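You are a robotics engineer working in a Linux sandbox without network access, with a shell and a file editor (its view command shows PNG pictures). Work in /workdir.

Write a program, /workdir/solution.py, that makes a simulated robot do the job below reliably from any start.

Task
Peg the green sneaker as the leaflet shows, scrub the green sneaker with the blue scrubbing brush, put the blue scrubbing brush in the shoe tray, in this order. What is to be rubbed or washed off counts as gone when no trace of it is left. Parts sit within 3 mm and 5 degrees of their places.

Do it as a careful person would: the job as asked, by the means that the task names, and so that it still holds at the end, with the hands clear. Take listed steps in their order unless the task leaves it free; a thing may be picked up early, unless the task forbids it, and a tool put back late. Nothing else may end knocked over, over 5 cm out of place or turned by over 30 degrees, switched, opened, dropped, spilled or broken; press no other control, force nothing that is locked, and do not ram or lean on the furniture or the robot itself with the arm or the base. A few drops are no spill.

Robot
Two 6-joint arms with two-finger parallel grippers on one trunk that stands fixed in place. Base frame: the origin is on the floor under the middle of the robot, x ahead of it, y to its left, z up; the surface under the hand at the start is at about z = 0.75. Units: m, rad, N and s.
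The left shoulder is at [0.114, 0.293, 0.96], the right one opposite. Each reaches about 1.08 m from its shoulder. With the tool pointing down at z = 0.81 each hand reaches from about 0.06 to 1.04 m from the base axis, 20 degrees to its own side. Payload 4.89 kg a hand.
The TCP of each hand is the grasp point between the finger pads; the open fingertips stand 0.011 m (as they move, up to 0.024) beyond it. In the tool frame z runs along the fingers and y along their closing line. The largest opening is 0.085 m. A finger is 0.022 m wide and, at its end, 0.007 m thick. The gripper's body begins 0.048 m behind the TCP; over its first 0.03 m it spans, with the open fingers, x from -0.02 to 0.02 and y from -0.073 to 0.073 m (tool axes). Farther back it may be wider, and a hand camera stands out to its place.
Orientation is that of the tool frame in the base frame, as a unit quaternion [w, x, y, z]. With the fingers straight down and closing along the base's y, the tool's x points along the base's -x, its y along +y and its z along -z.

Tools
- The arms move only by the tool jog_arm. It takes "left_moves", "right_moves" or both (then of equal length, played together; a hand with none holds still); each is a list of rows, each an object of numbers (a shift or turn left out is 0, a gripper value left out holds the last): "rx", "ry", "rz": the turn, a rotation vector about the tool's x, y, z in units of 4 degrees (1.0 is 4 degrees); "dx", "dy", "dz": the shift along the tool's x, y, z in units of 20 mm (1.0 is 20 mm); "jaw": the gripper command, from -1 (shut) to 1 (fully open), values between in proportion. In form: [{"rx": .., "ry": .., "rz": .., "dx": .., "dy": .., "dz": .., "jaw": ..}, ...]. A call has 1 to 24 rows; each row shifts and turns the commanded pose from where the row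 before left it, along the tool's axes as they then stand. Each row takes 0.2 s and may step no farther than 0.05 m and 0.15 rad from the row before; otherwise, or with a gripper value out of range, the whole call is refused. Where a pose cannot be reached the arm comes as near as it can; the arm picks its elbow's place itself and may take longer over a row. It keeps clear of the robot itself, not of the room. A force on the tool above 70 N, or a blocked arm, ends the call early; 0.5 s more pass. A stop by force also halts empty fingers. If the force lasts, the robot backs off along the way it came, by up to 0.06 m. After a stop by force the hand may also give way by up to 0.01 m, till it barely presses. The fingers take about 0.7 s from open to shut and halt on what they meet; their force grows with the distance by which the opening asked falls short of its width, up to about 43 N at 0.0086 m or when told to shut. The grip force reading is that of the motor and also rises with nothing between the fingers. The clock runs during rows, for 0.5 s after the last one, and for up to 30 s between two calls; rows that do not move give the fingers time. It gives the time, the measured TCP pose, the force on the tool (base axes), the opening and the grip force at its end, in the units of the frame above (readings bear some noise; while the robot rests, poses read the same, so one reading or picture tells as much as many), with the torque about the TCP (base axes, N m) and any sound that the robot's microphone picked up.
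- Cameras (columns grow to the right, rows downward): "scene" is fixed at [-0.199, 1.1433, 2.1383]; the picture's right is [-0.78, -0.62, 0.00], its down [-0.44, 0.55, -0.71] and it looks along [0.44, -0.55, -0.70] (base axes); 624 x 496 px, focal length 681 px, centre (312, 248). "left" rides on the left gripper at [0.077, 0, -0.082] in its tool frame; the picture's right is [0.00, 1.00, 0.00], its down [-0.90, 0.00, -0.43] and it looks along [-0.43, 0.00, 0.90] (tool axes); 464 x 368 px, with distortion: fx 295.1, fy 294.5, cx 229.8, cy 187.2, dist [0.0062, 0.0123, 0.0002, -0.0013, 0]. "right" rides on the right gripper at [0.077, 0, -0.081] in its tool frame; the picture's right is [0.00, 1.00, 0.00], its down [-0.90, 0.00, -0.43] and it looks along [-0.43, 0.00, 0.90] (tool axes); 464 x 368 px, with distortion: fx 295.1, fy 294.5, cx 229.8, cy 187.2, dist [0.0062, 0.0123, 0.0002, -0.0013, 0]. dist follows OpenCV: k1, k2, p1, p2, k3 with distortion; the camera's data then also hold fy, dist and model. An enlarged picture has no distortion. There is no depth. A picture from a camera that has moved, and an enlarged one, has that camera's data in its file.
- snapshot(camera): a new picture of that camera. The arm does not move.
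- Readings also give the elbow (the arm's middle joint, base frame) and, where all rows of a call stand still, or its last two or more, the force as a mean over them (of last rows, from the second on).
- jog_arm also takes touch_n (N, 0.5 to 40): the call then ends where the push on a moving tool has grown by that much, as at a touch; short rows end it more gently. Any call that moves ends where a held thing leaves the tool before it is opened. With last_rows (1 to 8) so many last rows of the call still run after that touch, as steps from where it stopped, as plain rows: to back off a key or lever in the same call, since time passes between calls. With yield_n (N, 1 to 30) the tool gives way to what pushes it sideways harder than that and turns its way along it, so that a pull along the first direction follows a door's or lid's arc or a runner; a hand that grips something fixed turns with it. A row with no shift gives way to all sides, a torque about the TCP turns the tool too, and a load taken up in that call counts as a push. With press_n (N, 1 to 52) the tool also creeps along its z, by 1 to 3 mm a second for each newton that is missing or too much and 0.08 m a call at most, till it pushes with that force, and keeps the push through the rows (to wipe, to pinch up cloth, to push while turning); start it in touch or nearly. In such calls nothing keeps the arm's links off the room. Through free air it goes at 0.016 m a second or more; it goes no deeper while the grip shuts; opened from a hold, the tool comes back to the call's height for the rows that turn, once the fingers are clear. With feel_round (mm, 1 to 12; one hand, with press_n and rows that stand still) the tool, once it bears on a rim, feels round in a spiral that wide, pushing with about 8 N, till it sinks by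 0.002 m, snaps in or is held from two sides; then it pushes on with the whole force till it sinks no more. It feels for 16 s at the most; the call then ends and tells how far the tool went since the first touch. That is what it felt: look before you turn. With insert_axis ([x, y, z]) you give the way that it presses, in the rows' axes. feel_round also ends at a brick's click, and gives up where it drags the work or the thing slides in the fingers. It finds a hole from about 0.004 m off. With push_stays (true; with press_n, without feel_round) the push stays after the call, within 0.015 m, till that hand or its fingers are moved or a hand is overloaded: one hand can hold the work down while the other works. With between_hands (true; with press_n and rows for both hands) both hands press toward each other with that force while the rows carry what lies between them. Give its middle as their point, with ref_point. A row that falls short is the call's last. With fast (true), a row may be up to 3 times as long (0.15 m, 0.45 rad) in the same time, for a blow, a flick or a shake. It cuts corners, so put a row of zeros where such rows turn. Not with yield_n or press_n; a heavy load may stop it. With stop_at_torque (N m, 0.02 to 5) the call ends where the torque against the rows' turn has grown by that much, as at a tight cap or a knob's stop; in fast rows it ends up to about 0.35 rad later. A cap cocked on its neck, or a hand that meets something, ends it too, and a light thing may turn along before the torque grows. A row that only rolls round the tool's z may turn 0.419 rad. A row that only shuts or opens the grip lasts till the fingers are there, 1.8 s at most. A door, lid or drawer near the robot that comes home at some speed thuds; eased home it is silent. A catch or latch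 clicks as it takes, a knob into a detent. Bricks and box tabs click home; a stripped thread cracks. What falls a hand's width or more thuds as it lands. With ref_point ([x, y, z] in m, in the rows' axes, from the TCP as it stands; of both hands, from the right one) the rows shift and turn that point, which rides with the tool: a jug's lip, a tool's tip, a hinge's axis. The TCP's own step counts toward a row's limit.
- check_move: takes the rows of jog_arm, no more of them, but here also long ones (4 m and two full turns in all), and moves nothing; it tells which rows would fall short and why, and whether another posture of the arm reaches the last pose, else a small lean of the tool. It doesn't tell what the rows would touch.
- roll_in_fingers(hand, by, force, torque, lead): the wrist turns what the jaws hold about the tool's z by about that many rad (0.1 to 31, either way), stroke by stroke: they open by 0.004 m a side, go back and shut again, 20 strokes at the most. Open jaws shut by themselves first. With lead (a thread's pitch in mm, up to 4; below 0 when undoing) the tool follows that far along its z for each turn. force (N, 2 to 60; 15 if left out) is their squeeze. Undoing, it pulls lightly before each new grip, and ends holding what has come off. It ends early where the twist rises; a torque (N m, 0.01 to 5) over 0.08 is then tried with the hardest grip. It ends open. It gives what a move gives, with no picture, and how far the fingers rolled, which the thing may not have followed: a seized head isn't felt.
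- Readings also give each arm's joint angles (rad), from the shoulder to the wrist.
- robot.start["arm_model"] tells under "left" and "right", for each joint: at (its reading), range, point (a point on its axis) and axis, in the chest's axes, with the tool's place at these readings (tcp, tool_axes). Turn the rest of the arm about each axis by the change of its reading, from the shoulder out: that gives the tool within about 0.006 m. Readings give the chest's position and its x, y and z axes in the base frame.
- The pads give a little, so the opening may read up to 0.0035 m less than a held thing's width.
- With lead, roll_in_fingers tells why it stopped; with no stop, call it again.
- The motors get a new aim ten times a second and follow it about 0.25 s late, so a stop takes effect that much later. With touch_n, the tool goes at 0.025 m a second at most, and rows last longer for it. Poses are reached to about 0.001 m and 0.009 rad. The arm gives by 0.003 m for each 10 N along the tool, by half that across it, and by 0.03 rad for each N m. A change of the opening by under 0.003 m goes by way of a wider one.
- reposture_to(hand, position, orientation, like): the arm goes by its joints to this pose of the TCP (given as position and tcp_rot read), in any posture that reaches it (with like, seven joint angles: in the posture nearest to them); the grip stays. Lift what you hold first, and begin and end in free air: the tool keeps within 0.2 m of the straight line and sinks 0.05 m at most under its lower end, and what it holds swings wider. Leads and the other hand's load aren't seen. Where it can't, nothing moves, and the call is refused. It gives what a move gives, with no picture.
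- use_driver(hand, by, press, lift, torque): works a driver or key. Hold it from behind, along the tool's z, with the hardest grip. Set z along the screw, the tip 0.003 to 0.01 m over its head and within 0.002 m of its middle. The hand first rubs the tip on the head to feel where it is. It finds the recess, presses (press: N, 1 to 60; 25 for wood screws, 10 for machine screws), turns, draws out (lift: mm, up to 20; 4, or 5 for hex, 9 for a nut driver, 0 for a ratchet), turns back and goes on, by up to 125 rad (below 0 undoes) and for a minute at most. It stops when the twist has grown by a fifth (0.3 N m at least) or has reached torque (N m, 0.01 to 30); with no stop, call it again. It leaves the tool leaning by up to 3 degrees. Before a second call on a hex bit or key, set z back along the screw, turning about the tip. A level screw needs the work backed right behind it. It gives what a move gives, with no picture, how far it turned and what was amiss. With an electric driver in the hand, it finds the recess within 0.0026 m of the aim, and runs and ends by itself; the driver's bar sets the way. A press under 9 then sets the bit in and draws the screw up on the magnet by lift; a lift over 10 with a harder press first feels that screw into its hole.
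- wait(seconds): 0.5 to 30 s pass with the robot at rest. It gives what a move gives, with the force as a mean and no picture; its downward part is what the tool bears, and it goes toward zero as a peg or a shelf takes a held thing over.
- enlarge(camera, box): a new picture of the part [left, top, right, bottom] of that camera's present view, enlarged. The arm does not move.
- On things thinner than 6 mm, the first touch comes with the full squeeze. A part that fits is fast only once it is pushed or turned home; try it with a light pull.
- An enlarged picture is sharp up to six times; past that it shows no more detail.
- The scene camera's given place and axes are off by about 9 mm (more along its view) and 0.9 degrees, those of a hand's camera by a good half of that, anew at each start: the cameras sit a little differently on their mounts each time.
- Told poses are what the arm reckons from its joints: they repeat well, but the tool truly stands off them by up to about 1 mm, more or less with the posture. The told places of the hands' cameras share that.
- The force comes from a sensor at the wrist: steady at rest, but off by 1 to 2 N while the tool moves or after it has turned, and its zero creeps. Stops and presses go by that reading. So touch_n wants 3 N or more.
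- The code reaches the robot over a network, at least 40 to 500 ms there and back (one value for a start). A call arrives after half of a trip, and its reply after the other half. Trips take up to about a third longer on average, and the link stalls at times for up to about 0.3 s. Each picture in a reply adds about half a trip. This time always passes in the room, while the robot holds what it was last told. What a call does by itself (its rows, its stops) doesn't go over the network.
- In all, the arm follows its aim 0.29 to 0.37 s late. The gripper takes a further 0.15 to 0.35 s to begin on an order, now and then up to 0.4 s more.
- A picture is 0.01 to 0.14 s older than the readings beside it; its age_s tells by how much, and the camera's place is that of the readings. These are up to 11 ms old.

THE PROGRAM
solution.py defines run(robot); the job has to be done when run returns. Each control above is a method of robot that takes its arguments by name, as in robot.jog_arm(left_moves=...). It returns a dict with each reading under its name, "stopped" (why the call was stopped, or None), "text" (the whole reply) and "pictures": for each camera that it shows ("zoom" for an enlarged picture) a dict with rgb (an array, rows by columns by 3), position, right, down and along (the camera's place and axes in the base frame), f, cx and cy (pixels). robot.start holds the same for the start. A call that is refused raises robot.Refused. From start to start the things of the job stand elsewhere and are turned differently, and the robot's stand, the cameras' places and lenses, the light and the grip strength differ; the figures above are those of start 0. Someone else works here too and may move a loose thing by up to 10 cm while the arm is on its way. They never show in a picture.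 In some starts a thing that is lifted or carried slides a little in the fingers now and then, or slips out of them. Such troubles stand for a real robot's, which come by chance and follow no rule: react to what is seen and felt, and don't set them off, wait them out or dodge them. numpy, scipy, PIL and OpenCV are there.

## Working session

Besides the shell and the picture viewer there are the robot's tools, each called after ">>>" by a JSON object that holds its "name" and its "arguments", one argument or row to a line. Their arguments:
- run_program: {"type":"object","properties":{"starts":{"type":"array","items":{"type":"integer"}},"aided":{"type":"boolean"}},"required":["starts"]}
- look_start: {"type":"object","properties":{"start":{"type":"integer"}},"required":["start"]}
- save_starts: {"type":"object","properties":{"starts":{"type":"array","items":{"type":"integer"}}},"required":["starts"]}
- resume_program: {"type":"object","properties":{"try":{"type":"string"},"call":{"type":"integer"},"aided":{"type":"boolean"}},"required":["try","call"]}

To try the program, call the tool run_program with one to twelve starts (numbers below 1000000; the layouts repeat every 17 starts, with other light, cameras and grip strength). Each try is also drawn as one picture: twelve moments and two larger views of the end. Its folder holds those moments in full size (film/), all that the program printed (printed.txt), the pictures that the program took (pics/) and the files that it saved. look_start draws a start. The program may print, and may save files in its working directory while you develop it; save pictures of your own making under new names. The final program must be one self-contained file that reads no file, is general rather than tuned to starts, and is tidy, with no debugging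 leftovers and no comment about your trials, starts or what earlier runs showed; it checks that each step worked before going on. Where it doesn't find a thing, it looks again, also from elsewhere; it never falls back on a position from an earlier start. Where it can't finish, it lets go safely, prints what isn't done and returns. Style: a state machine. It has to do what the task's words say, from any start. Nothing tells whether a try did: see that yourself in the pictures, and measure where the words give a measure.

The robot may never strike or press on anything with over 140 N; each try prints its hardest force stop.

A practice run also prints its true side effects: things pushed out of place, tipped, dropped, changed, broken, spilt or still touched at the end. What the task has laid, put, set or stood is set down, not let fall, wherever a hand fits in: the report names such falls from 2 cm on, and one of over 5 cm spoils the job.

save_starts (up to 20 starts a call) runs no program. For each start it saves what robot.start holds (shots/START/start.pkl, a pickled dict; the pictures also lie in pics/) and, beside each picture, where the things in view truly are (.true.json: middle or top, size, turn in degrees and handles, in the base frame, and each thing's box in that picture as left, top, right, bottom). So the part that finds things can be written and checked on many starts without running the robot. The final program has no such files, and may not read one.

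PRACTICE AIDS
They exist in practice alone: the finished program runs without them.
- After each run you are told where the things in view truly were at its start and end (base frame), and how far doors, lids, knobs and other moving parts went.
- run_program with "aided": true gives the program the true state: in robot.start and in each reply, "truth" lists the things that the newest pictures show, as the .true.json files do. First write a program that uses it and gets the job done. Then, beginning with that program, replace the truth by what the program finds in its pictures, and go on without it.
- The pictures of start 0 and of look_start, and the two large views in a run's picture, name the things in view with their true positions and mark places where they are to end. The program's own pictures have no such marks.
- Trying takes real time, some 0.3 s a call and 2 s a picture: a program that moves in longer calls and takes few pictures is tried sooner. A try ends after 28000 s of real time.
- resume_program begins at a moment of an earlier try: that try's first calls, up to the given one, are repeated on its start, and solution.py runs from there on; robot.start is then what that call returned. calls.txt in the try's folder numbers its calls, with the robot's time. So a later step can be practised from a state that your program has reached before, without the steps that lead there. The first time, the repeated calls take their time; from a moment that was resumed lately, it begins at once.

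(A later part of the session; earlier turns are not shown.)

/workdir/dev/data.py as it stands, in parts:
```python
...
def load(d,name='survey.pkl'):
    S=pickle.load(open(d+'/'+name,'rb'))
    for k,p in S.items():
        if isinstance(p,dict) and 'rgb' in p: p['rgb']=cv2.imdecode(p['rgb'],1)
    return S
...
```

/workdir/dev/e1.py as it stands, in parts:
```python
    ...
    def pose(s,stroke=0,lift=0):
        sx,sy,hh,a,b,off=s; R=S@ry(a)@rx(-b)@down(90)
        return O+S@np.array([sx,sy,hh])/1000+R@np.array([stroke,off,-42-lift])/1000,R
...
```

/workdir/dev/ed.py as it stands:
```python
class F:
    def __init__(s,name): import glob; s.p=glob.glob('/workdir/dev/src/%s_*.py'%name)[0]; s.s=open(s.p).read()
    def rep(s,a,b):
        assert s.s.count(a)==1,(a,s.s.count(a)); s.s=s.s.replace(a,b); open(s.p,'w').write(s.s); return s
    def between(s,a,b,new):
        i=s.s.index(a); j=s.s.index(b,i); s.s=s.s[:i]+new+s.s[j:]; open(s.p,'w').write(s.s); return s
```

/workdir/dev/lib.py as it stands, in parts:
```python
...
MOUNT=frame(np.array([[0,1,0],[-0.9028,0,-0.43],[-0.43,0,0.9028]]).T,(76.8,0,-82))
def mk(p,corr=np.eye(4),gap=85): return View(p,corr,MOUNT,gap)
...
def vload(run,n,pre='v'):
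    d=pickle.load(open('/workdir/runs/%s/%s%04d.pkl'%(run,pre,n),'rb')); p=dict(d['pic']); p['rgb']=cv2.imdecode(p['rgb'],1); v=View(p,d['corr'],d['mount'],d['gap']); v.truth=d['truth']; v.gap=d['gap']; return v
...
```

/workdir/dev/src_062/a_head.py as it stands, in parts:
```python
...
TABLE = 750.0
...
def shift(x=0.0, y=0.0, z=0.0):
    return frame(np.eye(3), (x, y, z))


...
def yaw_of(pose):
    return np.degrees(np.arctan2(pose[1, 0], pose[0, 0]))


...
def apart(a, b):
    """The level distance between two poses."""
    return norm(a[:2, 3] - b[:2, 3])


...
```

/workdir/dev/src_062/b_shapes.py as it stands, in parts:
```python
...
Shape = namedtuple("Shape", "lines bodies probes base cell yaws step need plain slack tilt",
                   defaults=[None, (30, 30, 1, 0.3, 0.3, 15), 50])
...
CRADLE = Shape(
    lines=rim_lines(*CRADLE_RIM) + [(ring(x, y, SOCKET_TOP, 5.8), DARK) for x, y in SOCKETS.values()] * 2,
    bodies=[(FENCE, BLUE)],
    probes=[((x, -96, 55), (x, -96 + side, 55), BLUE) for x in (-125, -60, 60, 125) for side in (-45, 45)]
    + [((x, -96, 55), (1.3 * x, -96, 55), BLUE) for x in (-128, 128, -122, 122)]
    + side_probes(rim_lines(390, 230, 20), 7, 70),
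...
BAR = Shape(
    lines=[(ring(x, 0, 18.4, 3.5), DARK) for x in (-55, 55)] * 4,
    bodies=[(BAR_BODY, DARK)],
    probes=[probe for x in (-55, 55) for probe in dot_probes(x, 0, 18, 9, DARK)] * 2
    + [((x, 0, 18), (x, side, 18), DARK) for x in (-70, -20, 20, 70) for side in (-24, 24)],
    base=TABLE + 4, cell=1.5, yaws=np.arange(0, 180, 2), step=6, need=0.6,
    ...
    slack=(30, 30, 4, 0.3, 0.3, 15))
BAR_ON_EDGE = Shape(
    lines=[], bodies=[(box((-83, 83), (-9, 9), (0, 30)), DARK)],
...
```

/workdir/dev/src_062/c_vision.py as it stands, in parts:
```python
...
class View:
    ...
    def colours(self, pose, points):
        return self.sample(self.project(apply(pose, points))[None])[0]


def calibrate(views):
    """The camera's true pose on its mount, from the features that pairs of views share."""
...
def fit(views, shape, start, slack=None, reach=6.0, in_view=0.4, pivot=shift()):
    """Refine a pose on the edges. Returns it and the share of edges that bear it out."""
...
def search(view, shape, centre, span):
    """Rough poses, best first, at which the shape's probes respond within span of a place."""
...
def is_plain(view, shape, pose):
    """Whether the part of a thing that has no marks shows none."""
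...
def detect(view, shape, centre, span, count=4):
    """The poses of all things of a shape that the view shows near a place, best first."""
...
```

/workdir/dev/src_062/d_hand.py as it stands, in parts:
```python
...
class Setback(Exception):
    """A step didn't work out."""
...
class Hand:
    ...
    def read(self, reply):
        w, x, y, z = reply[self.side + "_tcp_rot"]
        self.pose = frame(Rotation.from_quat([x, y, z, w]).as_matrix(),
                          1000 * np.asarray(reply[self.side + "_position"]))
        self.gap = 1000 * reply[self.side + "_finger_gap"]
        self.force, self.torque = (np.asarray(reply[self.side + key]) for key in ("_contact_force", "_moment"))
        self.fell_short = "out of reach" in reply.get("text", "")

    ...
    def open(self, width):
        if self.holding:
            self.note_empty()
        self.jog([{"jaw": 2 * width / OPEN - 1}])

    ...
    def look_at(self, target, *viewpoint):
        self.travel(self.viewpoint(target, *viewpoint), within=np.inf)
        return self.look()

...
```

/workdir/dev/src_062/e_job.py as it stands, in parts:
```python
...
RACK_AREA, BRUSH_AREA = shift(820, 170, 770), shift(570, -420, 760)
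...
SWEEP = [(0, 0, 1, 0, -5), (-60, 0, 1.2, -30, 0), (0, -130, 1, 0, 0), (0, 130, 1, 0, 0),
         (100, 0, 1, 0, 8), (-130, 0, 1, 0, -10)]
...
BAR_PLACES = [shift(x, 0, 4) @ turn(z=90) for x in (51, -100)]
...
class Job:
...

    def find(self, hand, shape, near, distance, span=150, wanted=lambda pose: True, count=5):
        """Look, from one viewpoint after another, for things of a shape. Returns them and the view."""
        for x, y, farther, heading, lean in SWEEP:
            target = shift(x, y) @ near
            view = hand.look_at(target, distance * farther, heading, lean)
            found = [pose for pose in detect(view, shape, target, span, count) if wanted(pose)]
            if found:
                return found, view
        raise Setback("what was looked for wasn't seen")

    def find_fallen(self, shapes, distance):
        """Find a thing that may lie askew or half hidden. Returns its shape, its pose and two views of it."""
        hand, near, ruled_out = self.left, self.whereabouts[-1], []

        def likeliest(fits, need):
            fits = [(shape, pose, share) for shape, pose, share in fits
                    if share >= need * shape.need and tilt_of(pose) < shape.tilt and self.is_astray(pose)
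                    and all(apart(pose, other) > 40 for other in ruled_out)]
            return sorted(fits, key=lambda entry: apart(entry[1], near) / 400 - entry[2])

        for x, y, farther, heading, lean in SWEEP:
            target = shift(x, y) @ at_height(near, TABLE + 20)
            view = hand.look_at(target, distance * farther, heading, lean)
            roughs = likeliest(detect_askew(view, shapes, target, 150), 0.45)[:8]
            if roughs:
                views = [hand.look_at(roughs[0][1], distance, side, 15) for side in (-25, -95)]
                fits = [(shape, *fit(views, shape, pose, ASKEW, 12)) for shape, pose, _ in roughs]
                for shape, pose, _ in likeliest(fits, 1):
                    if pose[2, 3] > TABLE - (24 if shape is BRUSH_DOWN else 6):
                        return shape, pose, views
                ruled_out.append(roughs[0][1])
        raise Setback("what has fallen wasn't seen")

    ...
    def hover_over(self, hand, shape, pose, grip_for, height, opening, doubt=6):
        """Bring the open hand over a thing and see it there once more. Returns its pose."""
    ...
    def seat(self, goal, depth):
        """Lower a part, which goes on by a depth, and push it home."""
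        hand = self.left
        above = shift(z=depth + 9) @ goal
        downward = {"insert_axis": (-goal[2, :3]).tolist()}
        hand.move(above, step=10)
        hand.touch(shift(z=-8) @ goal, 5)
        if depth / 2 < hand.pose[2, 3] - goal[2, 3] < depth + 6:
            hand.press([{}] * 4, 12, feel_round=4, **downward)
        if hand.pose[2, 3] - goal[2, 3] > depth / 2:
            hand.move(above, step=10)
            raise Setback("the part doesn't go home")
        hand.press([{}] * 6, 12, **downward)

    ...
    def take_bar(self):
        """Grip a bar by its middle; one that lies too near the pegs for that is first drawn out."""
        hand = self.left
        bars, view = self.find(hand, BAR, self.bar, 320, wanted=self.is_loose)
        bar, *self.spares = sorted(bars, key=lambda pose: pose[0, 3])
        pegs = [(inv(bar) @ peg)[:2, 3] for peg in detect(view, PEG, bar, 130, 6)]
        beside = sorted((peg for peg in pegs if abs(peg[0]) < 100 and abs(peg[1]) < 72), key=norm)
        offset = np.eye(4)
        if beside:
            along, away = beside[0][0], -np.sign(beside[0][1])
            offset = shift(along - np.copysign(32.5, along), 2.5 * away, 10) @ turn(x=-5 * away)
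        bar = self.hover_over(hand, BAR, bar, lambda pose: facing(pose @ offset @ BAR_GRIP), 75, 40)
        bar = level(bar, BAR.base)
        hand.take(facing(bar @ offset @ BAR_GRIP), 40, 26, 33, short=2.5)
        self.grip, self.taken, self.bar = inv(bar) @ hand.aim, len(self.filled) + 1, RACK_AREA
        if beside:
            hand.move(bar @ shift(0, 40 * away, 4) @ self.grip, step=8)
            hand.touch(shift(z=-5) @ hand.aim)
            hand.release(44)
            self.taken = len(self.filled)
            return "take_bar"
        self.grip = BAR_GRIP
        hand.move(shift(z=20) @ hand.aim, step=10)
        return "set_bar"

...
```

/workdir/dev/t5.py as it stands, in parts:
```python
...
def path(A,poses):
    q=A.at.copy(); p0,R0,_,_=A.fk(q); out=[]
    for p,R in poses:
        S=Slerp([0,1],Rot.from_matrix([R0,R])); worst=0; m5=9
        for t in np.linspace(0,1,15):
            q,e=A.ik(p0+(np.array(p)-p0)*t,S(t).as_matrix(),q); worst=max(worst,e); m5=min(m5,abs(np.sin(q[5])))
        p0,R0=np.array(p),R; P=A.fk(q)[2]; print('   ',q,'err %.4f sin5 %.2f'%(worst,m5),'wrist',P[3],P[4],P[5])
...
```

```bash
cd /workdir/runs/062_start150; cat pics/026_left.json | head -c 900; echo; python - <<'E'
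import cv2,numpy as np
ims=[cv2.resize(cv2.imread('pics/%03d_left.png'%n),None,fx=1.4,fy=1.4,interpolation=cv2.INTER_CUBIC) for n in (26,30,42,46)]
cv2.imwrite('/tmp/m.png',np.vstack([np.hstack(ims[:2]),np.hstack(ims[2:])]))
E
cat /workdir/dev/py; sed -n 1,60p /workdir/dev/lib.py
```

```text
{"position": [0.7726, 0.1705, 1.0862], "right": [0.0007, 1.0, -0.0025], "down": [0.9365, 0.0002, 0.3508], "along": [0.3508, -0.0026, -0.9365], "f": 295.1, "cx": 229.8, "cy": 187.2, "fy": 294.5, "dist": [0.0062, 0.0123, 0.0002, -0.0013, 0], "model": "radial", "age_s": 0.124}
#!/bin/bash
# py : run python code from stdin with lib loaded
cd /workdir/dev; (echo "from lib import *"; cat) > /workdir/dev/_t$$.py; python _t$$.py; rm -f _t$$.py
import sys; sys.path.insert(0,"/workdir/dev")
import glob,pickle,os,sys,time
exec(''.join(open(f).read() for f in sorted(glob.glob('/workdir/dev/src/[a-d]_*.py'))))
from data import load,SUR,mont,things
np.set_printoptions(precision=2,suppress=True,linewidth=170)
MOUNT=frame(np.array([[0,1,0],[-0.9028,0,-0.43],[-0.43,0,0.9028]]).T,(76.8,0,-82))
def mk(p,corr=np.eye(4),gap=85): return View(p,corr,MOUNT,gap)
def draw(view,shape,pose,im=None,sc=2,col=(255,0,255)):
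    if im is None:
        im=view.rgb.copy(); c,_=cv2.findContours(255-view.free,cv2.RETR_LIST,cv2.CHAIN_APPROX_NONE); cv2.drawContours(im,c,-1,(255,0,0),1)
        im=cv2.resize(im,None,fx=sc,fy=sc,interpolation=cv2.INTER_CUBIC)
    if shape is not None:
      P,N,T=edge_samples(view,shape,pose)
      for u in view.project(apply(pose,P)): cv2.circle(im,tuple(((u+0.5)*sc-0.5).round().astype(int).tolist()),0 if sc<2 else 1,col,-1)
    return im
def tpose(t,z,dyaw=0): return shift(t['centre'][0]*1000,t['centre'][1]*1000,z)@turn(z=t['yaw']+dyaw)
def cals():
    if os.path.exists('/workdir/dev/cal2.pkl'): return pickle.load(open('/workdir/dev/cal2.pkl','rb'))
    C={}
    for d in SUR:
        S=load(d); C[d]=dict(l=calibrate([mk(S[k]) for k in 'o0 o1 s0 s1 s2 s3 s4 s5 s6 s7 c0 c1 c2 r0 r2'.split()])[0],r=calibrate([mk(S['b%d'%k]) for k in range(6)])[0])
    pickle.dump(C,open('/workdir/dev/cal2.pkl','wb')); return C
def vload(run,n,pre='v'):
    d=pickle.load(open('/workdir/runs/%s/%s%04d.pkl'%(run,pre,n),'rb')); p=dict(d['pic']); p['rgb']=cv2.imdecode(p['rgb'],1); v=View(p,d['corr'],d['mount'],d['gap']); v.truth=d['truth']; v.gap=d['gap']; return v
def vfits(run,n): return [f for f in pickle.load(open('/workdir/runs/%s/fits.pkl'%run,'rb')) if f[0]==n]
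def vshow(run,n,sc=1,qmin=0.0):
    v=vload(run,n); im=draw(v,None,None,sc=sc); F=vfits(run,n)
    for name in {f[1] for f in F}:
        best=max(f[4] for f in F if f[1]==name)
        for f in F:
            if f[1]==name and f[4]>=max(qmin,min(best,0.65)) and name!='?': draw(v,globals()[name],f[3],im,sc)
    cv2.putText(im,'%s %d'%(run[-7:],n),(3,12),0,0.45,(255,255,0)); return im
```

View /tmp/m.png

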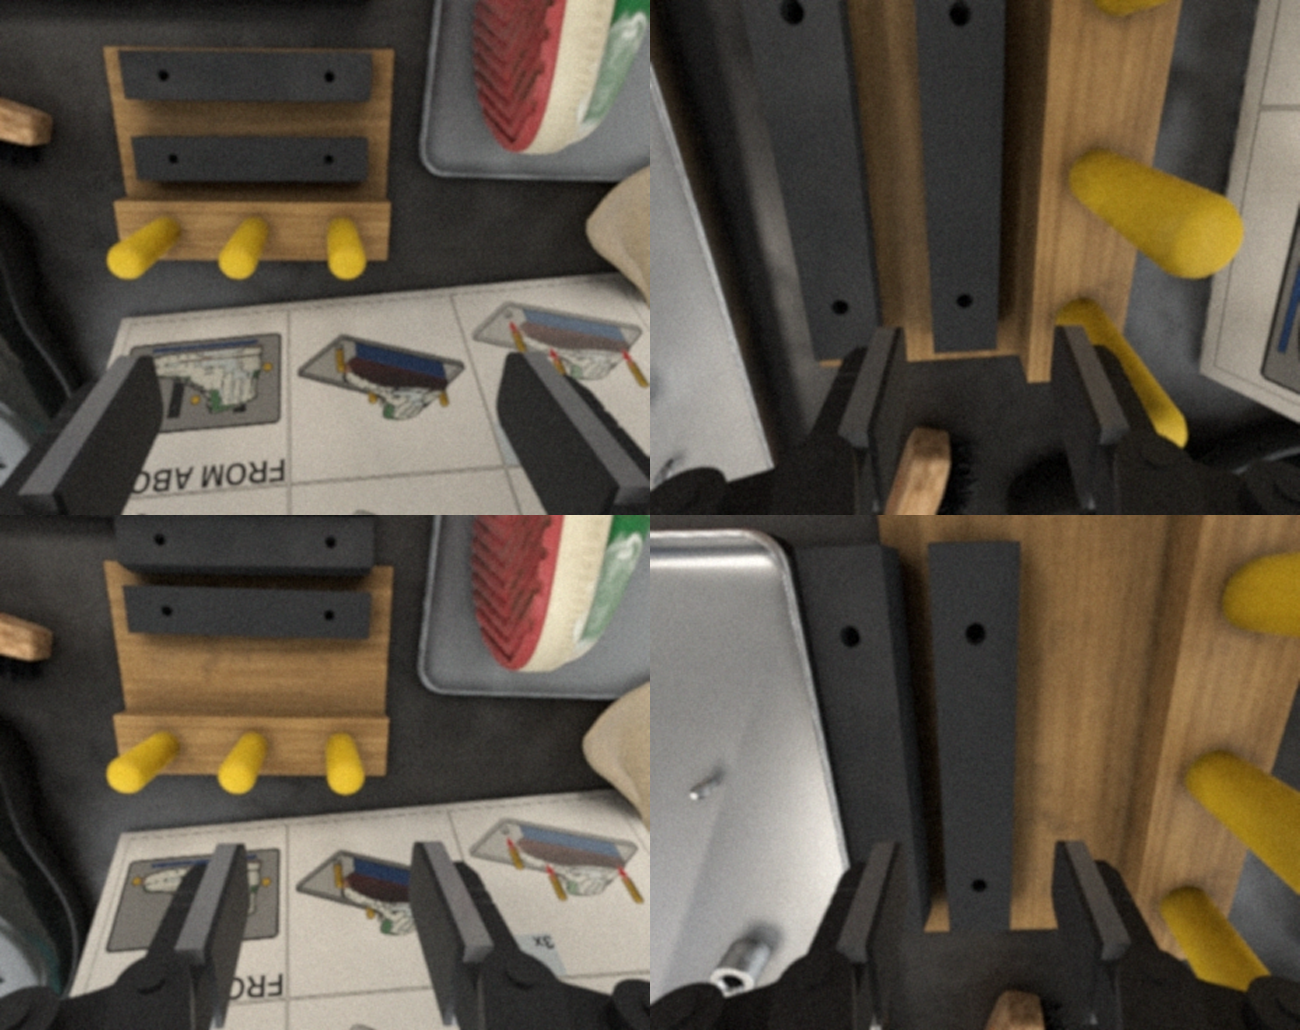

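```bash
cd /workdir/dev; cat > rp.py <<'E'
from lib import *
import json,re
def pic(run,name):
    p=json.load(open('/workdir/runs/%s/pics/%s.json'%(run,name))); p['rgb']=cv2.imread('/workdir/runs/%s/pics/%s.png'%(run,name))[...,::-1].copy(); return p
def names(run,side='left'): return sorted(os.path.basename(f)[:-5] for f in glob.glob('/workdir/runs/%s/pics/*_%s.json'%(run,side)))
def setup(run):
    N=names(run); p0=pic(run,N[0])
    corr,m=calibrate([mk(pic(run,n)) for n in N[1:8]])
    v=mk(pic(run,N[8]),corr); c=detect(v,CRADLE,shift(610,70,760),150,5)[0]
    corr=inv(MOUNT)@shift(z=c[2,3]-TABLE)@MOUNT@corr
    return N,corr
E
cat > t1.py <<'E'
from rp import *
run='062_start150'; N,corr=setup(run); print(N[:14])
v=mk(pic(run,'026_left'),corr); T=shift(820,170,770)
for r in itertools.islice(search(v,BAR._replace(plain=None),T,150),8):
    p,q=fit([v],BAR,r,reach=6.5,in_view=0.8); c=v.colours(p,BAR.plain)
    print(r[:2,3],yaw_of(r),is_plain(v,BAR,r),'->',p[:3,3],round(yaw_of(p),1),round(q,2),is_plain(v,BAR,p),np.percentile(abs(c-np.median(c,0)).max(1),85))
E
python t1.py
```

```text
['000_left', '004_left', '006_left', '009_left', '011_left', '014_left', '016_left', '019_left', '021_left', '023_left', '026_left', '030_left', '042_left', '046_left']
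[808. 119.] 89.99999999999999 True -> [809.24 118.8  752.43] 89.5 0.66 True 0.013678834
[790. 104.] 46.0 False -> [790.19 104.14 751.65] 47.5 0.5 False 0.10989033
[754. 119.] 92.0 True -> [755.33 119.25 752.18] 89.4 0.59 True 0.020403445
[848.5 101. ] 43.99999999999999 False -> [848.88 101.57 751.73] 43.1 0.44 False 0.20828104
[791.5 134. ] 130.0 False -> [791.6  132.34 752.77] 130.4 0.43 False 0.115882725
[970.  117.5] 160.0 False -> [969.41 116.69 756.22] 160.2 0.48 False 0.16943479
[938.5  90.5] 24.0 False -> [938.13  91.11 752.73] 23.0 0.46 False 0.17050709
[788.5 210.5] 136.0 False -> [787.12 210.02 754.14] 136.5 0.31 False 0.19275019
```

```bash
cd /workdir/dev; ls /workdir/runs | sed 's/_.*//' | uniq -c | tail -22 | tr '\n' ';'; echo; sed -n 1,60p /workdir/runs/061_start140/log.txt | grep -v jog | cut -c1-170 | head -40; cat > mg.py <<'E'
import glob,re,sys,collections,numpy as np
D=collections.defaultdict(list)
for f in sorted(glob.glob('/workdir/runs/0[3-6]*/log.txt')):
    run=f.split('/')[-2]
    if int(run[:3])<int(sys.argv[1]): continue
    st=None;grp=collections.defaultdict(list);forced=False
    for l in open(f):
        if 'FORCED' in l or 'lost what' in l: break
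        m=re.match(r'\s*(\d+)\s+[\d.]+ STATE (\w+)',l)
        if m: st=m[2]; k=0; continue
        m=re.match(r'\s*(\d+)\s+[\d.]+\s+(fit|in_hand) (\S+) \((\S+) (\S+) (\S+) \| yaw (\S+).* q ([\d.]+)',l)
        if m: grp[(st,m[2],m[3],int(m[1]))].append((float(m[8]),float(m[4]),float(m[5])))
    seen=collections.Counter()
    for (st,kind,sh,n),v in grp.items():
        v=sorted(v,reverse=True); u=[]
        for e in v:
            if all(np.hypot(e[1]-o[1],e[2]-o[2])>20 for o in u): u.append(e)
        D[(st,kind,sh,'det' if len(v)>1 else 'one')].append((u[0][0],run,n))
        if st=='take_bar' and sh=='BAR' and len(u)>1 and n<45: D[(st,kind,sh,'2nd')].append((u[1][0],run,n))
for k,v in D.items():
    v.sort(); q=[e[0] for e in v]
    print(k,len(q),'pct 0/5/25/50:',np.percentile(q,(0,5,25,50)).round(2),[(e[0],e[1][:3]+e[1][9:],e[2]) for e in v[:4]])
E
python mg.py 43
```

```text
      1 041;      8 042;      8 043;      8 044;      8 045;      1 046;      8 047;      1 048;      1 049;      1 050;      1 051;      1 052;     10 053;      8 054;      1 055;      1 056;      1 057;      1 058;      1 059;      1 060;     12 061;     12 062;
   0    0.0 STATE survey
   3    4.7    snapshot 
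   5    7.6    snapshot 
   7   10.3    snapshot 
   9   13.1    snapshot 
  11   15.6    snapshot 
  13   18.8    snapshot 
  15   20.8    snapshot 
  17   23.4    snapshot 
  17   23.4      detect CRADLE 0
  19   25.5    snapshot 
  19   25.5      fit CRADLE (564.7 14.6 749.9 | yaw -90.0 tilt 0.1) q 1.00 d [-4.6 -1.3 -0.1  0.1 -0.  -0. ]
  19   25.5      detect CRADLE 1
  19   25.5 STATE check_bars
  21   27.6    snapshot 
  21   27.6      fit CRADLE (564.7 14.7 749.3 | yaw -90.1 tilt 0.1) q 0.90 d [-0.1  0.1 -0.7  0.1 -0.  -0. ]
  21   27.6      fit CRADLE (564.7 14.7 749.3 | yaw -90.1 tilt 0.1) q 0.90 d [-0.1 -3.9 -0.7  0.1 -0.  -0.1]
  21   27.6      detect CRADLE 1
  21   27.6      fit BAR (568.3 116.8 753.6 | yaw -0.1 tilt 0.1) q 0.10 d [ 3.5  2.1  0.4 -0.  -0.  -0.1]
  21   27.6      fit BAR (562.2 -32.5 750.0 | yaw 0.3 tilt 0.1) q 0.25 d [-2.5  3.8 -3.3  0.   0.   0.3]
  21   27.6 STATE take_bar
  23   30.3    snapshot 
  23   30.3      fit BAR (782.6 118.4 753.5 | yaw 90.1 tilt 0.0) q 0.76 d [ 0.9 -0.1 -0.5 -0.   0.   0.1]
  23   30.3      fit BAR (728.7 118.1 753.1 | yaw 90.0 tilt 0.0) q 0.85 d [ 0.6 -0.2 -0.9 -0.  -0.   0. ]
  23   30.3      detect BAR 2
  23   30.3      fit PEG (835.0 118.2 776.1 | yaw -0.4 tilt 0.0) q 1.00 d [ 1.2 -2.9  0.1 -0.   0.  -0.4]
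  23   30.3      fit PEG (834.9 53.4 776.1 | yaw 2.5 tilt 0.0) q 1.00 d [ 4.1 -1.7  0.1  0.   0.   2.5]
  23   30.3      fit PEG (834.8 183.6 776.0 | yaw -1.5 tilt 0.0) q 0.99 d [ 1.1  5.5  0.   0.  -0.  -1.5]
  23   30.3      fit PEG (757.8 69.8 776.0 | yaw -0.1 tilt 0.0) q 0.54 d [-0.9  2.7  0.   0.   0.  -0.1]
  23   30.3      fit PEG (834.9 53.4 776.1 | yaw -4.8 tilt 0.0) q 1.00 d [-13.8  22.3   0.1   0.    0.   -4.8]
  23   30.3      detect PEG 3
  26   36.2    snapshot 
  26   36.2      fit BAR (729.0 118.1 753.8 | yaw 90.1 tilt 0.0) q 0.79 d [-0.  -0.3  0.7 -0.  -0.   0.1]
  30   43.2 STATE set_bar
  32   47.2    snapshot 
  32   47.2      in_hand BAR (567.9 -36.1 797.1 | yaw -0.5 tilt 0.2) q 0.76 of 6 slid [-0.6  0.  -0.3 -0.   0.2 -0.1]
('survey', 'fit', 'CRADLE', 'one') 37 pct 0/5/25/50: [0.79 0.84 0.88 0.91] [(0.79, '061145', 19), (0.83, '047116', 17), (0.84, '04494', 19), (0.84, '054133', 17)]
('check_bars', 'fit', 'CRADLE', 'det') 159 pct 0/5/25/50: [0.85 0.88 0.9  0.91] [(0.85, '045105', 71), (0.85, '061135', 38), (0.85, '061135', 70), (0.86, '045102', 71)]
('check_bars', 'fit', 'BAR', 'det') 168 pct 0/5/25/50: [0.1  0.16 0.24 0.86] [(0.1, '04492', 19), (0.1, '047116', 19), (0.1, '053119', 19), (0.14, '045104', 19)]
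('take_bar', 'fit', 'BAR', 'det') 65 pct 0/5/25/50: [0.73 0.78 0.86 0.87] [(0.73, '053124', 23), (0.75, '047116', 21), (0.75, '061141', 23), (0.78, '054131', 23)]
('take_bar', 'fit', 'BAR', '2nd') 63 pct 0/5/25/50: [0.53 0.69 0.77 0.84] [(0.53, '054134', 40), (0.61, '047116', 21), (0.64, '045102', 21), (0.69, '04390', 23)]
('take_bar', 'fit', 'PEG', 'det') 172 pct 0/5/25/50: [0.99 1.   1.   1.  ] [(0.99, '04387', 21), (0.99, '047111', 42), (0.99, '047111', 54), (1.0, '04385', 21)]
('take_bar', 'fit', 'BAR', 'one') 279 pct 0/5/25/50: [0.65 0.78 0.84 0.87] [(0.65, '047116', 24), (0.71, '047111', 26), (0.71, '054128', 26), (0.72, '04491', 24)]
('set_bar', 'in_hand', 'BAR', 'one') 103 pct 0/5/25/50: [0.69 0.76 0.81 0.84] [(0.69, '054128', 63), (0.7, '061144', 61), (0.74, '053120', 61), (0.75, '061143', 30)]
('survey', 'fit', 'CRADLE', 'det') 25 pct 0/5/25/50: [0.71 0.86 0.91 1.  ] [(0.71, '054128', 19), (0.86, '053125', 17), (0.87, '04391', 17), (0.87, '04491', 17)]
('check_bars', 'fit', 'CRADLE', 'one') 9 pct 0/5/25/50: [0.87 0.87 0.88 0.89] [(0.87, '053122', 69), (0.87, '053126', 70), (0.88, '045102', 39), (0.89, '053120', 19)]
('check_sneaker', 'fit', 'SNEAKER', 'one') 46 pct 0/5/25/50: [0.62 0.66 0.9  0.91] [(0.62, '047114', 73), (0.65, '061141', 73), (0.66, '045107', 73), (0.66, '054131', 73)]
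('take_sneaker', 'fit', 'SNEAKER', 'one') 69 pct 0/5/25/50: [0.79 0.82 0.85 0.87] [(0.79, '053122', 96), (0.8, '061146', 110), (0.81, '045102', 76), (0.82, '053118', 96)]
('lay_sneaker', 'in_hand', 'SNEAKER', 'one') 259 pct 0/5/25/50: [0.71 0.75 0.78 0.79] [(0.71, '053120', 84), (0.71, '053120', 86), (0.72, '053119', 85), (0.73, '054129', 83)]
('check_sneaker', 'fit', 'SNEAKER', 'det') 94 pct 0/5/25/50: [0.86 0.87 0.9  0.91] [(0.86, '053122', 93), (0.86, '053122', 107), (0.86, '054128', 105), (0.86, '061146', 107)]
('check_sneaker', 'fit', 'CRADLE', 'det') 92 pct 0/5/25/50: [0.56 0.57 0.61 0.64] [(0.56, '053122', 299), (0.56, '053124', 288), (0.56, '061135', 302), (0.56, '061140', 311)]
('check_pegs', 'fit', 'PEG', 'det') 161 pct 0/5/25/50: [0.   0.   0.   0.76] [(0.0, '04485', 109), (0.0, '04486', 109), (0.0, '04487', 95), (0.0, '04491', 96)]
('take_peg', 'fit', 'PEG', 'det') 88 pct 0/5/25/50: [0.96 1.   1.   1.  ] [(0.96, '053119', 137), (0.99, '053120', 164), (1.0, '04485', 112), (1.0, '04486', 112)]
('take_peg', 'fit', 'PEG', 'one') 112 pct 0/5/25/50: [0.97 0.99 1.   1.  ] [(0.97, '053119', 116), (0.97, '053119', 141), (0.97, '061138', 156), (0.99, '045104', 171)]
('check_pegs', 'fit', 'CRADLE', 'det') 74 pct 0/5/25/50: [0.58 0.59 0.61 0.65] [(0.58, '045107', 172), (0.58, '061136', 287), (0.59, '045104', 189), (0.59, '045104', 366)]
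('set_peg', 'in_hand', 'PEG', 'one') 154 pct 0/5/25/50: [0.81 0.89 0.98 1.  ] [(0.81, '045104', 132), (0.85, '061138', 113), (0.86, '045104', 127), (0.86, '061135', 182)]
('check_pegs', 'fit', 'CRADLE', 'one') 80 pct 0/5/25/50: [0.56 0.57 0.59 0.61] [(0.56, '053122', 159), (0.56, '061135', 187), (0.56, '061135', 304), (0.57, '045102', 147)]
('take_brush', 'fit', 'TRAY', 'det') 29 pct 0/5/25/50: [0.76 0.77 0.82 0.84] [(0.76, '061145', 177), (0.77, '061141', 175), (0.78, '045107', 174), (0.79, '053124', 175)]
('take_brush', 'fit', 'BRUSH_UP', 'det') 29 pct 0/5/25/50: [0.7  0.79 0.84 0.85] [(0.7, '061138', 178), (0.77, '061143', 174), (0.81, '045104', 203), (0.81, '053119', 188)]
('take_brush', 'fit', 'BRUSH_UP', 'one') 29 pct 0/5/25/50: [0.03 0.57 0.77 0.8 ] [(0.03, '045100', 188), (0.57, '061137', 178), (0.58, '061137', 198), (0.61, '061137', 188)]
('retrieve_brush', 'fit', 'BRUSH_UP', 'det') 35 pct 0/5/25/50: [0.46 0.47 0.5  0.58] [(0.46, '045100', 265), (0.47, '045100', 237), (0.47, '045100', 293), (0.47, '045100', 319)]
('retrieve_brush', 'fit', 'BRUSH_DOWN', 'det') 35 pct 0/5/25/50: [0.39 0.41 0.44 0.45] [(0.39, '045100', 323), (0.41, '045100', 207), (0.41, '045100', 233), (0.42, '045100', 201)]
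('retrieve_brush', 'fit', 'BRUSH_DOWN', 'one') 2 pct 0/5/25/50: [0.23 0.23 0.24 0.26] [(0.23, '045100', 257), (0.28, '045100', 285)]
('hand_over', 'fit', 'BRUSH_DOWN', 'det') 25 pct 0/5/25/50: [0.82 0.82 0.86 0.89] [(0.82, '053121', 189), (0.82, '061145', 191), (0.83, '061137', 221), (0.84, '061135', 203)]
('scrub', 'fit', 'SNEAKER', 'det') 26 pct 0/5/25/50: [0.68 0.69 0.71 0.72] [(0.68, '061145', 200), (0.69, '061141', 198), (0.7, '053118', 223), (0.7, '053122', 209)]
('scrub', 'in_hand', 'BRUSH_DOWN', 'one') 247 pct 0/5/25/50: [0.84 0.88 0.93 0.95] [(0.84, '061140', 253), (0.85, '061138', 201), (0.85, '061138', 209), (0.86, '061136', 229)]
('inspect', 'fit', 'SNEAKER', 'one') 26 pct 0/5/25/50: [0.81 0.81 0.82 0.82] [(0.81, '053117', 288), (0.81, '053118', 301), (0.81, '061136', 273), (0.81, '061141', 276)]
('stow', 'fit', 'TRAY', 'det') 24 pct 0/5/25/50: [0.66 0.68 0.7  0.73] [(0.66, '061135', 292), (0.68, '045102', 287), (0.69, '046105', 364), (0.69, '053122', 289)]
('stow', 'in_hand', 'BRUSH_DOWN', 'one') 24 pct 0/5/25/50: [0.99 0.99 1.   1.  ] [(0.99, '046105', 366), (0.99, '053124', 280), (0.99, '061138', 281), (0.99, '061146', 306)]
('check_tray', 'fit', 'TRAY', 'det') 24 pct 0/5/25/50: [0.83 0.85 0.88 0.9 ] [(0.83, '053122', 297), (0.85, '045102', 295), (0.86, '046105', 372), (0.86, '061139', 283)]
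('check_tray', 'fit', 'BRUSH_DOWN', 'det') 24 pct 0/5/25/50: [0.93 0.97 0.97 0.97] [(0.93, '061146', 312), (0.97, '045102', 295), (0.97, '045104', 362), (0.97, '045107', 296)]
('retrieve_peg', 'fit', 'TRAY', 'det') 32 pct 0/5/25/50: [0.78 0.79 0.85 0.9 ] [(0.78, '050100', 162), (0.78, '057128', 214), (0.79, '051111', 218), (0.8, '050100', 181)]
('retrieve_peg', 'fit', 'LYING_PEG', 'det') 33 pct 0/5/25/50: [0.5  0.52 0.74 0.92] [(0.5, '056133', 155), (0.5, '056133', 227), (0.53, '056133', 251), (0.57, '056133', 179)]
('retrieve_peg', 'fit', 'PEG', 'det') 40 pct 0/5/25/50: [0.29 0.42 0.58 0.99] [(0.29, '058133', 123), (0.42, '049113', 241), (0.42, '049113', 262), (0.47, '048113', 240)]
('stand_peg', 'fit', 'LYING_PEG', 'one') 4 pct 0/5/25/50: [0.92 0.92 0.92 0.92] [(0.92, '046105', 168), (0.92, '058133', 146), (0.93, '048113', 303), (0.95, '057128', 276)]
('stand_peg', 'in_hand', 'PEG', 'one') 4 pct 0/5/25/50: [1. 1. 1. 1.] [(1.0, '046105', 176), (1.0, '048113', 311), (1.0, '057128', 284), (1.0, '058133', 154)]
('retrieve_peg', 'fit', 'PEG', 'one') 5 pct 0/5/25/50: [0.41 0.44 0.57 0.58] [(0.41, '048113', 262), (0.57, '057128', 236), (0.58, '056133', 125), (0.74, '048113', 223)]
```

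```bash
cd /workdir/dev; cat > t2.py <<'E'
from rp import *
from multiprocessing import Pool
def first_bar(run):
    st=None
    for l in open('/workdir/runs/%s/log.txt'%run):
        if 'STATE' in l: st=l.split()[-1]
        if st=='take_bar' and 'snapshot' in l: return int(l.split()[0])
def job(run):
    try:
        if run.startswith('062'):
            N,corr=setup(run); T=shift(820,170,770)
            v=min((mk(pic(run,n),corr) for n in N[9:12]),key=lambda v:norm(v.told[:3,3]-(772.6,170.5,1086)))
        else: v=vload(run,first_bar(run))
    except Exception as e: return run,None
    T=shift(820,170,770); out=[]
    for r in itertools.islice(search(v,BAR,T,150),5):
        p,q=fit([v],BAR,r,reach=6.5,in_view=0.8)
        if is_plain(v,BAR,p) and all(apart(p,o[0])>20 for o in out): out.append((p,q))
    g=v.rgb[v.free>0].mean(1)
    return run,(np.percentile(g,95),np.median(g),[(round(q,2),int(p[0,3]),int(p[1,3]),int(yaw_of(p))) for p,q in out])
runs=[r for r in sorted(os.listdir('/workdir/runs')) if r[:3] in('043','044','045','047','053','054','061','062')]
R=[r for r in Pool(8).map(job,runs) if r[1]]
for run,(hi,med,o) in sorted(R,key=lambda r:sorted([e[0] for e in r[1][2]]+[0])[-2]): print(run,int(hi),int(med),o)
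E
nproc; time OMP_NUM_THREADS=1 python t2.py | awk 'NR<=22 || NR%6==0'; cat /workdir/runs/062_start156/calls.txt | wc -l; ls /workdir/runs/062_start156/pics | grep png | tr '\n' ' '
```

```text
2
062_start150 174 75 [(np.float64(0.66), 809, 118, 89), (np.float64(0.59), 755, 119, 89)]
047_start116 204 87 [(np.float64(0.75), 807, 119, 89), (np.float64(0.61), 753, 120, 89)]
045_start102 183 58 [(np.float64(0.86), 842, 214, 95), (np.float64(0.64), 789, 209, 95)]
062_start152 223 75 [(np.float64(0.86), 819, 219, 89), (np.float64(0.66), 765, 220, 89)]
043_start90 237 120 [(np.float64(0.8), 790, 119, 94), (np.float64(0.69), 738, 114, 93), (np.float64(0.42), 697, 94, 142)]
053_start124 179 81 [(np.float64(0.7), 790, 120, 93), (np.float64(0.73), 736, 115, 93), (np.float64(0.39), 686, 139, 34), (np.float64(0.36), 705, 123, 60)]
054_start131 175 57 [(np.float64(0.78), 785, 220, 90), (np.float64(0.7), 730, 220, 89), (np.float64(0.37), 684, 196, 146), (np.float64(0.42), 693, 234, 47)]
062_start149 231 104 [(np.float64(0.87), 830, 117, 87), (np.float64(0.71), 777, 120, 87)]
061_start141 215 104 [(np.float64(0.73), 791, 119, 93), (np.float64(0.75), 737, 116, 93), (np.float64(0.41), 695, 94, 143), (np.float64(0.4), 706, 122, 61)]
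045_start101 222 72 [(np.float64(0.87), 818, 217, 89), (np.float64(0.74), 765, 218, 89)]
053_start118 169 55 [(np.float64(0.87), 819, 219, 89), (np.float64(0.74), 765, 219, 89)]
054_start133 175 71 [(np.float64(0.87), 807, 118, 89), (np.float64(0.74), 753, 119, 89)]
061_start135 176 53 [(np.float64(0.87), 818, 220, 89), (np.float64(0.74), 765, 220, 89)]
043_start91 224 115 [(np.float64(0.87), 823, 66, 93), (np.float64(0.76), 770, 63, 93)]
044_start91 209 107 [(np.float64(0.87), 823, 67, 93), (np.float64(0.76), 770, 63, 93)]
047_start111 235 75 [(np.float64(0.87), 794, 270, 90), (np.float64(0.76), 725, 247, 93), (np.float64(0.44), 698, 252, 65)]
061_start140 213 89 [(np.float64(0.76), 782, 118, 90), (np.float64(0.85), 728, 118, 90), (np.float64(0.42), 689, 101, 135)]
045_start103 200 65 [(np.float64(0.86), 834, 219, 89), (np.float64(0.77), 779, 219, 89)]
053_start125 190 97 [(np.float64(0.87), 824, 65, 93), (np.float64(0.77), 770, 62, 93), (np.float64(0.11), 857, 234, 133)]
044_start94 195 62 [(np.float64(0.87), 795, 269, 90), (np.float64(0.78), 726, 246, 94), (np.float64(0.41), 695, 252, 61)]
047_start114 196 62 [(np.float64(0.79), 784, 219, 89), (np.float64(0.84), 730, 220, 89), (np.float64(0.42), 693, 234, 47)]
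054_start132 207 90 [(np.float64(0.87), 829, 118, 87), (np.float64(0.79), 775, 120, 87), (np.float64(0.46), 741, 215, 132), (np.float64(0.21), 755, 235, 24)]
045_start106 183 76 [(np.float64(0.86), 783, 117, 90), (np.float64(0.8), 729, 116, 90), (np.float64(0.42), 685, 138, 36)]
044_start85 217 67 [(np.float64(0.86), 842, 212, 95), (np.float64(0.84), 788, 207, 95)]
043_start85 216 66 [(np.float64(0.87), 842, 212, 95), (np.float64(0.85), 788, 207, 95)]
043_start86 187 56 [(np.float64(0.87), 835, 219, 89), (np.float64(0.86), 781, 219, 89)]
053_start121 234 95 [(np.float64(0.86), 884, 70, 90), (np.float64(0.87), 830, 70, 89)]
043_start92 204 76 [(np.float64(0.87), 840, 167, 90), (np.float64(0.87), 786, 167, 90)]
053_start126 214 79 [(np.float64(0.87), 839, 166, 90), (np.float64(0.87), 785, 166, 90)]
061_start146 254 121 [(np.float64(0.87), 884, 124, 89), (np.float64(0.88), 829, 124, 89)]
483
000_left.png 000_right.png 000_scene.png 003_left.png 006_left.png 009_left.png 011_left.png 014_left.png 016_left.png 019_left.png 021_left.png 023_left.png 026_left.png 030_left.png 038_left.png 048_left.png 050_left.png 054_left.png 066_left.png 070_left.png 078_left.png 089_left.png 092_left.png 095_left.png 101_left.png 103_left.png 106_left.png 108_left.png 110_left.png 117_left.png 120_left.png 123_left.png 128_left.png 137_left.png 143_left.png 149_left.png 152_left.png 156_left.png 166_left.png 171_left.png 177_left.png 180_left.png 185_left.png 197_left.png 199_left.png 201_left.png 203_left.png 206_left.png 220_left.png 222_left.png 224_left.png 227_left.png 229_left.png 243_left.png 245_left.png 248_left.png 250_left.png 252_left.png 266_left.png 268_left.png 270_left.png 273_left.png 275_left.png 289_left.png 291_left.png 293_left.png 295_left.png 297_left.png 311_left.png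 313_left.png 315_left.png 317_left.png 319_left.png 332_left.png 334_left.png 336_left.png 338_left.png 340_left.png 357_left.png 359_left.png 361_left.png 363_left.png 367_left.png 376_left.png 385_left.png 387_left.png 390_left.png 394_left.png 402_left.png 408_left.png 413_left.png 415_left.png 417_right.png 420_right.png 430_left.png 440_left.png 442_left.png 450_left.png 457_left.png 463_left.png 469_left.png 475_left.png 482_left.png 488_left.png 495_left.png 504_left.png 511_left.png 512_zoom.png 514_left.png 515_zoom.png 517_left.png 518_zoom.png 520_left.png 521_zoom.png 523_left.png 525_left.png 532_left.png 534_left.png 536_left.png 
real	0m18.346s
user	0m34.565s
sys	0m1.034s
```

```bash
cd /workdir/dev; ./py <<'E'
exec(open('/workdir/dev/ed.py').read())
f=F('e')
f.between('    def find(self, hand','    def find_fallen','''    def find(self, hand, shape, near, distance, span=150, wanted=lambda pose: True, count=5, expected=1):
        """Look, from one viewpoint after another, for so many things of a shape. Returns them and the view."""
        sightings = []
        for x, y, farther, heading, lean in SWEEP:
            target = shift(x, y) @ near
            view = hand.look_at(target, distance * farther, heading, lean)
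            found = [pose for pose in detect(view, shape, target, span, count) if wanted(pose)]
            if len(found) >= expected:
                return found, view
            if found:
                sightings.append((found, view))
        if not sightings:
            raise Setback("what was looked for wasn't seen")
        return sightings[0]

''')
f.rep('''        hand = self.left
        bars, view = self.find(hand, BAR, self.bar, 320, wanted=self.is_loose)
        bar, *self.spares = sorted(bars, key=lambda pose: pose[0, 3])
''','''        hand, loose = self.left, len(BAR_PLACES) - len(self.filled)
        bars, view = self.find(hand, BAR_IN_SHADE, self.bar, 320, wanted=self.is_loose,
                               expected=loose if self.bar is RACK_AREA else 1)
        bar, *self.spares = sorted(bars[:loose], key=lambda pose: pose[0, 3])
''')
f.rep("bar = self.hover_over(hand, BAR, bar,","bar = self.hover_over(hand, BAR_IN_SHADE, bar,")
F('b').rep("BAR_ON_EDGE = Shape(","BAR_IN_SHADE = BAR._replace(need=0.52)   # the rack's shadows hide some of its edges\nBAR_ON_EDGE = Shape(")
r='/workdir/runs/062_start156/pics/%03d_left.png'
ims=[cv2.imread(r%n) for n in (203,206,229,252,275,297,319,340,363)]
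cv2.imwrite('/tmp/m.png',np.vstack([np.hstack(ims[i:i+3]) for i in (0,3,6)]))
E
```

```text
(no output)
```

View /tmp/m.png

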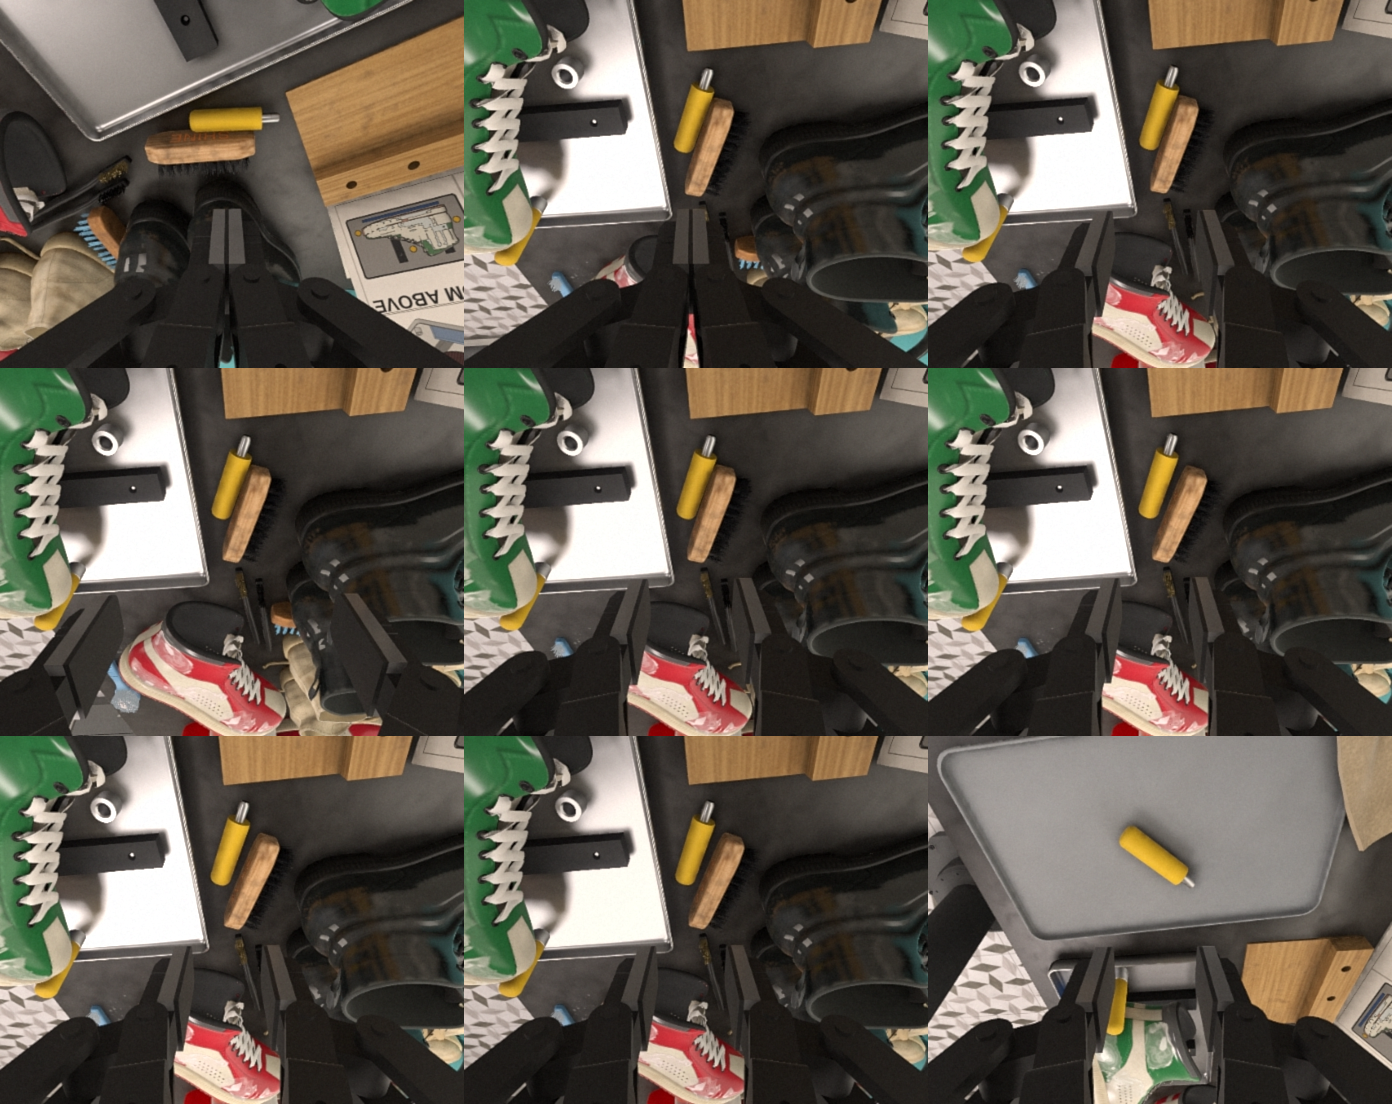

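```bash
cd /workdir/dev; cat > zm.py <<'E'
import sys,glob,cv2,numpy as np
runs=[r for r in sorted(glob.glob('/workdir/runs/%s_*'%sys.argv[1])) if glob.glob(r+'/pics/*_zoom.png')]
for k,name in((0,'heel'),(2,'toe')):
    ims=[]
    for r in runs:
        Z=sorted(glob.glob(r+'/pics/*_zoom.png')); im=cv2.imread(Z[-4+k+int(sys.argv[2])]); im=cv2.resize(im,(400,320),interpolation=cv2.INTER_AREA)
        cv2.putText(im,'%s (%d)'%(r[-3:],len(Z)//4),(4,16),0,0.55,(0,255,255),2); ims.append(im)
    while len(ims)%4: ims.append(ims[0]*0)
    cv2.imwrite('/tmp/%s.png'%name,np.vstack([np.hstack(ims[i:i+4]) for i in range(0,len(ims),4)]))
E
python zm.py 062 1
```

```text
(no output)
```

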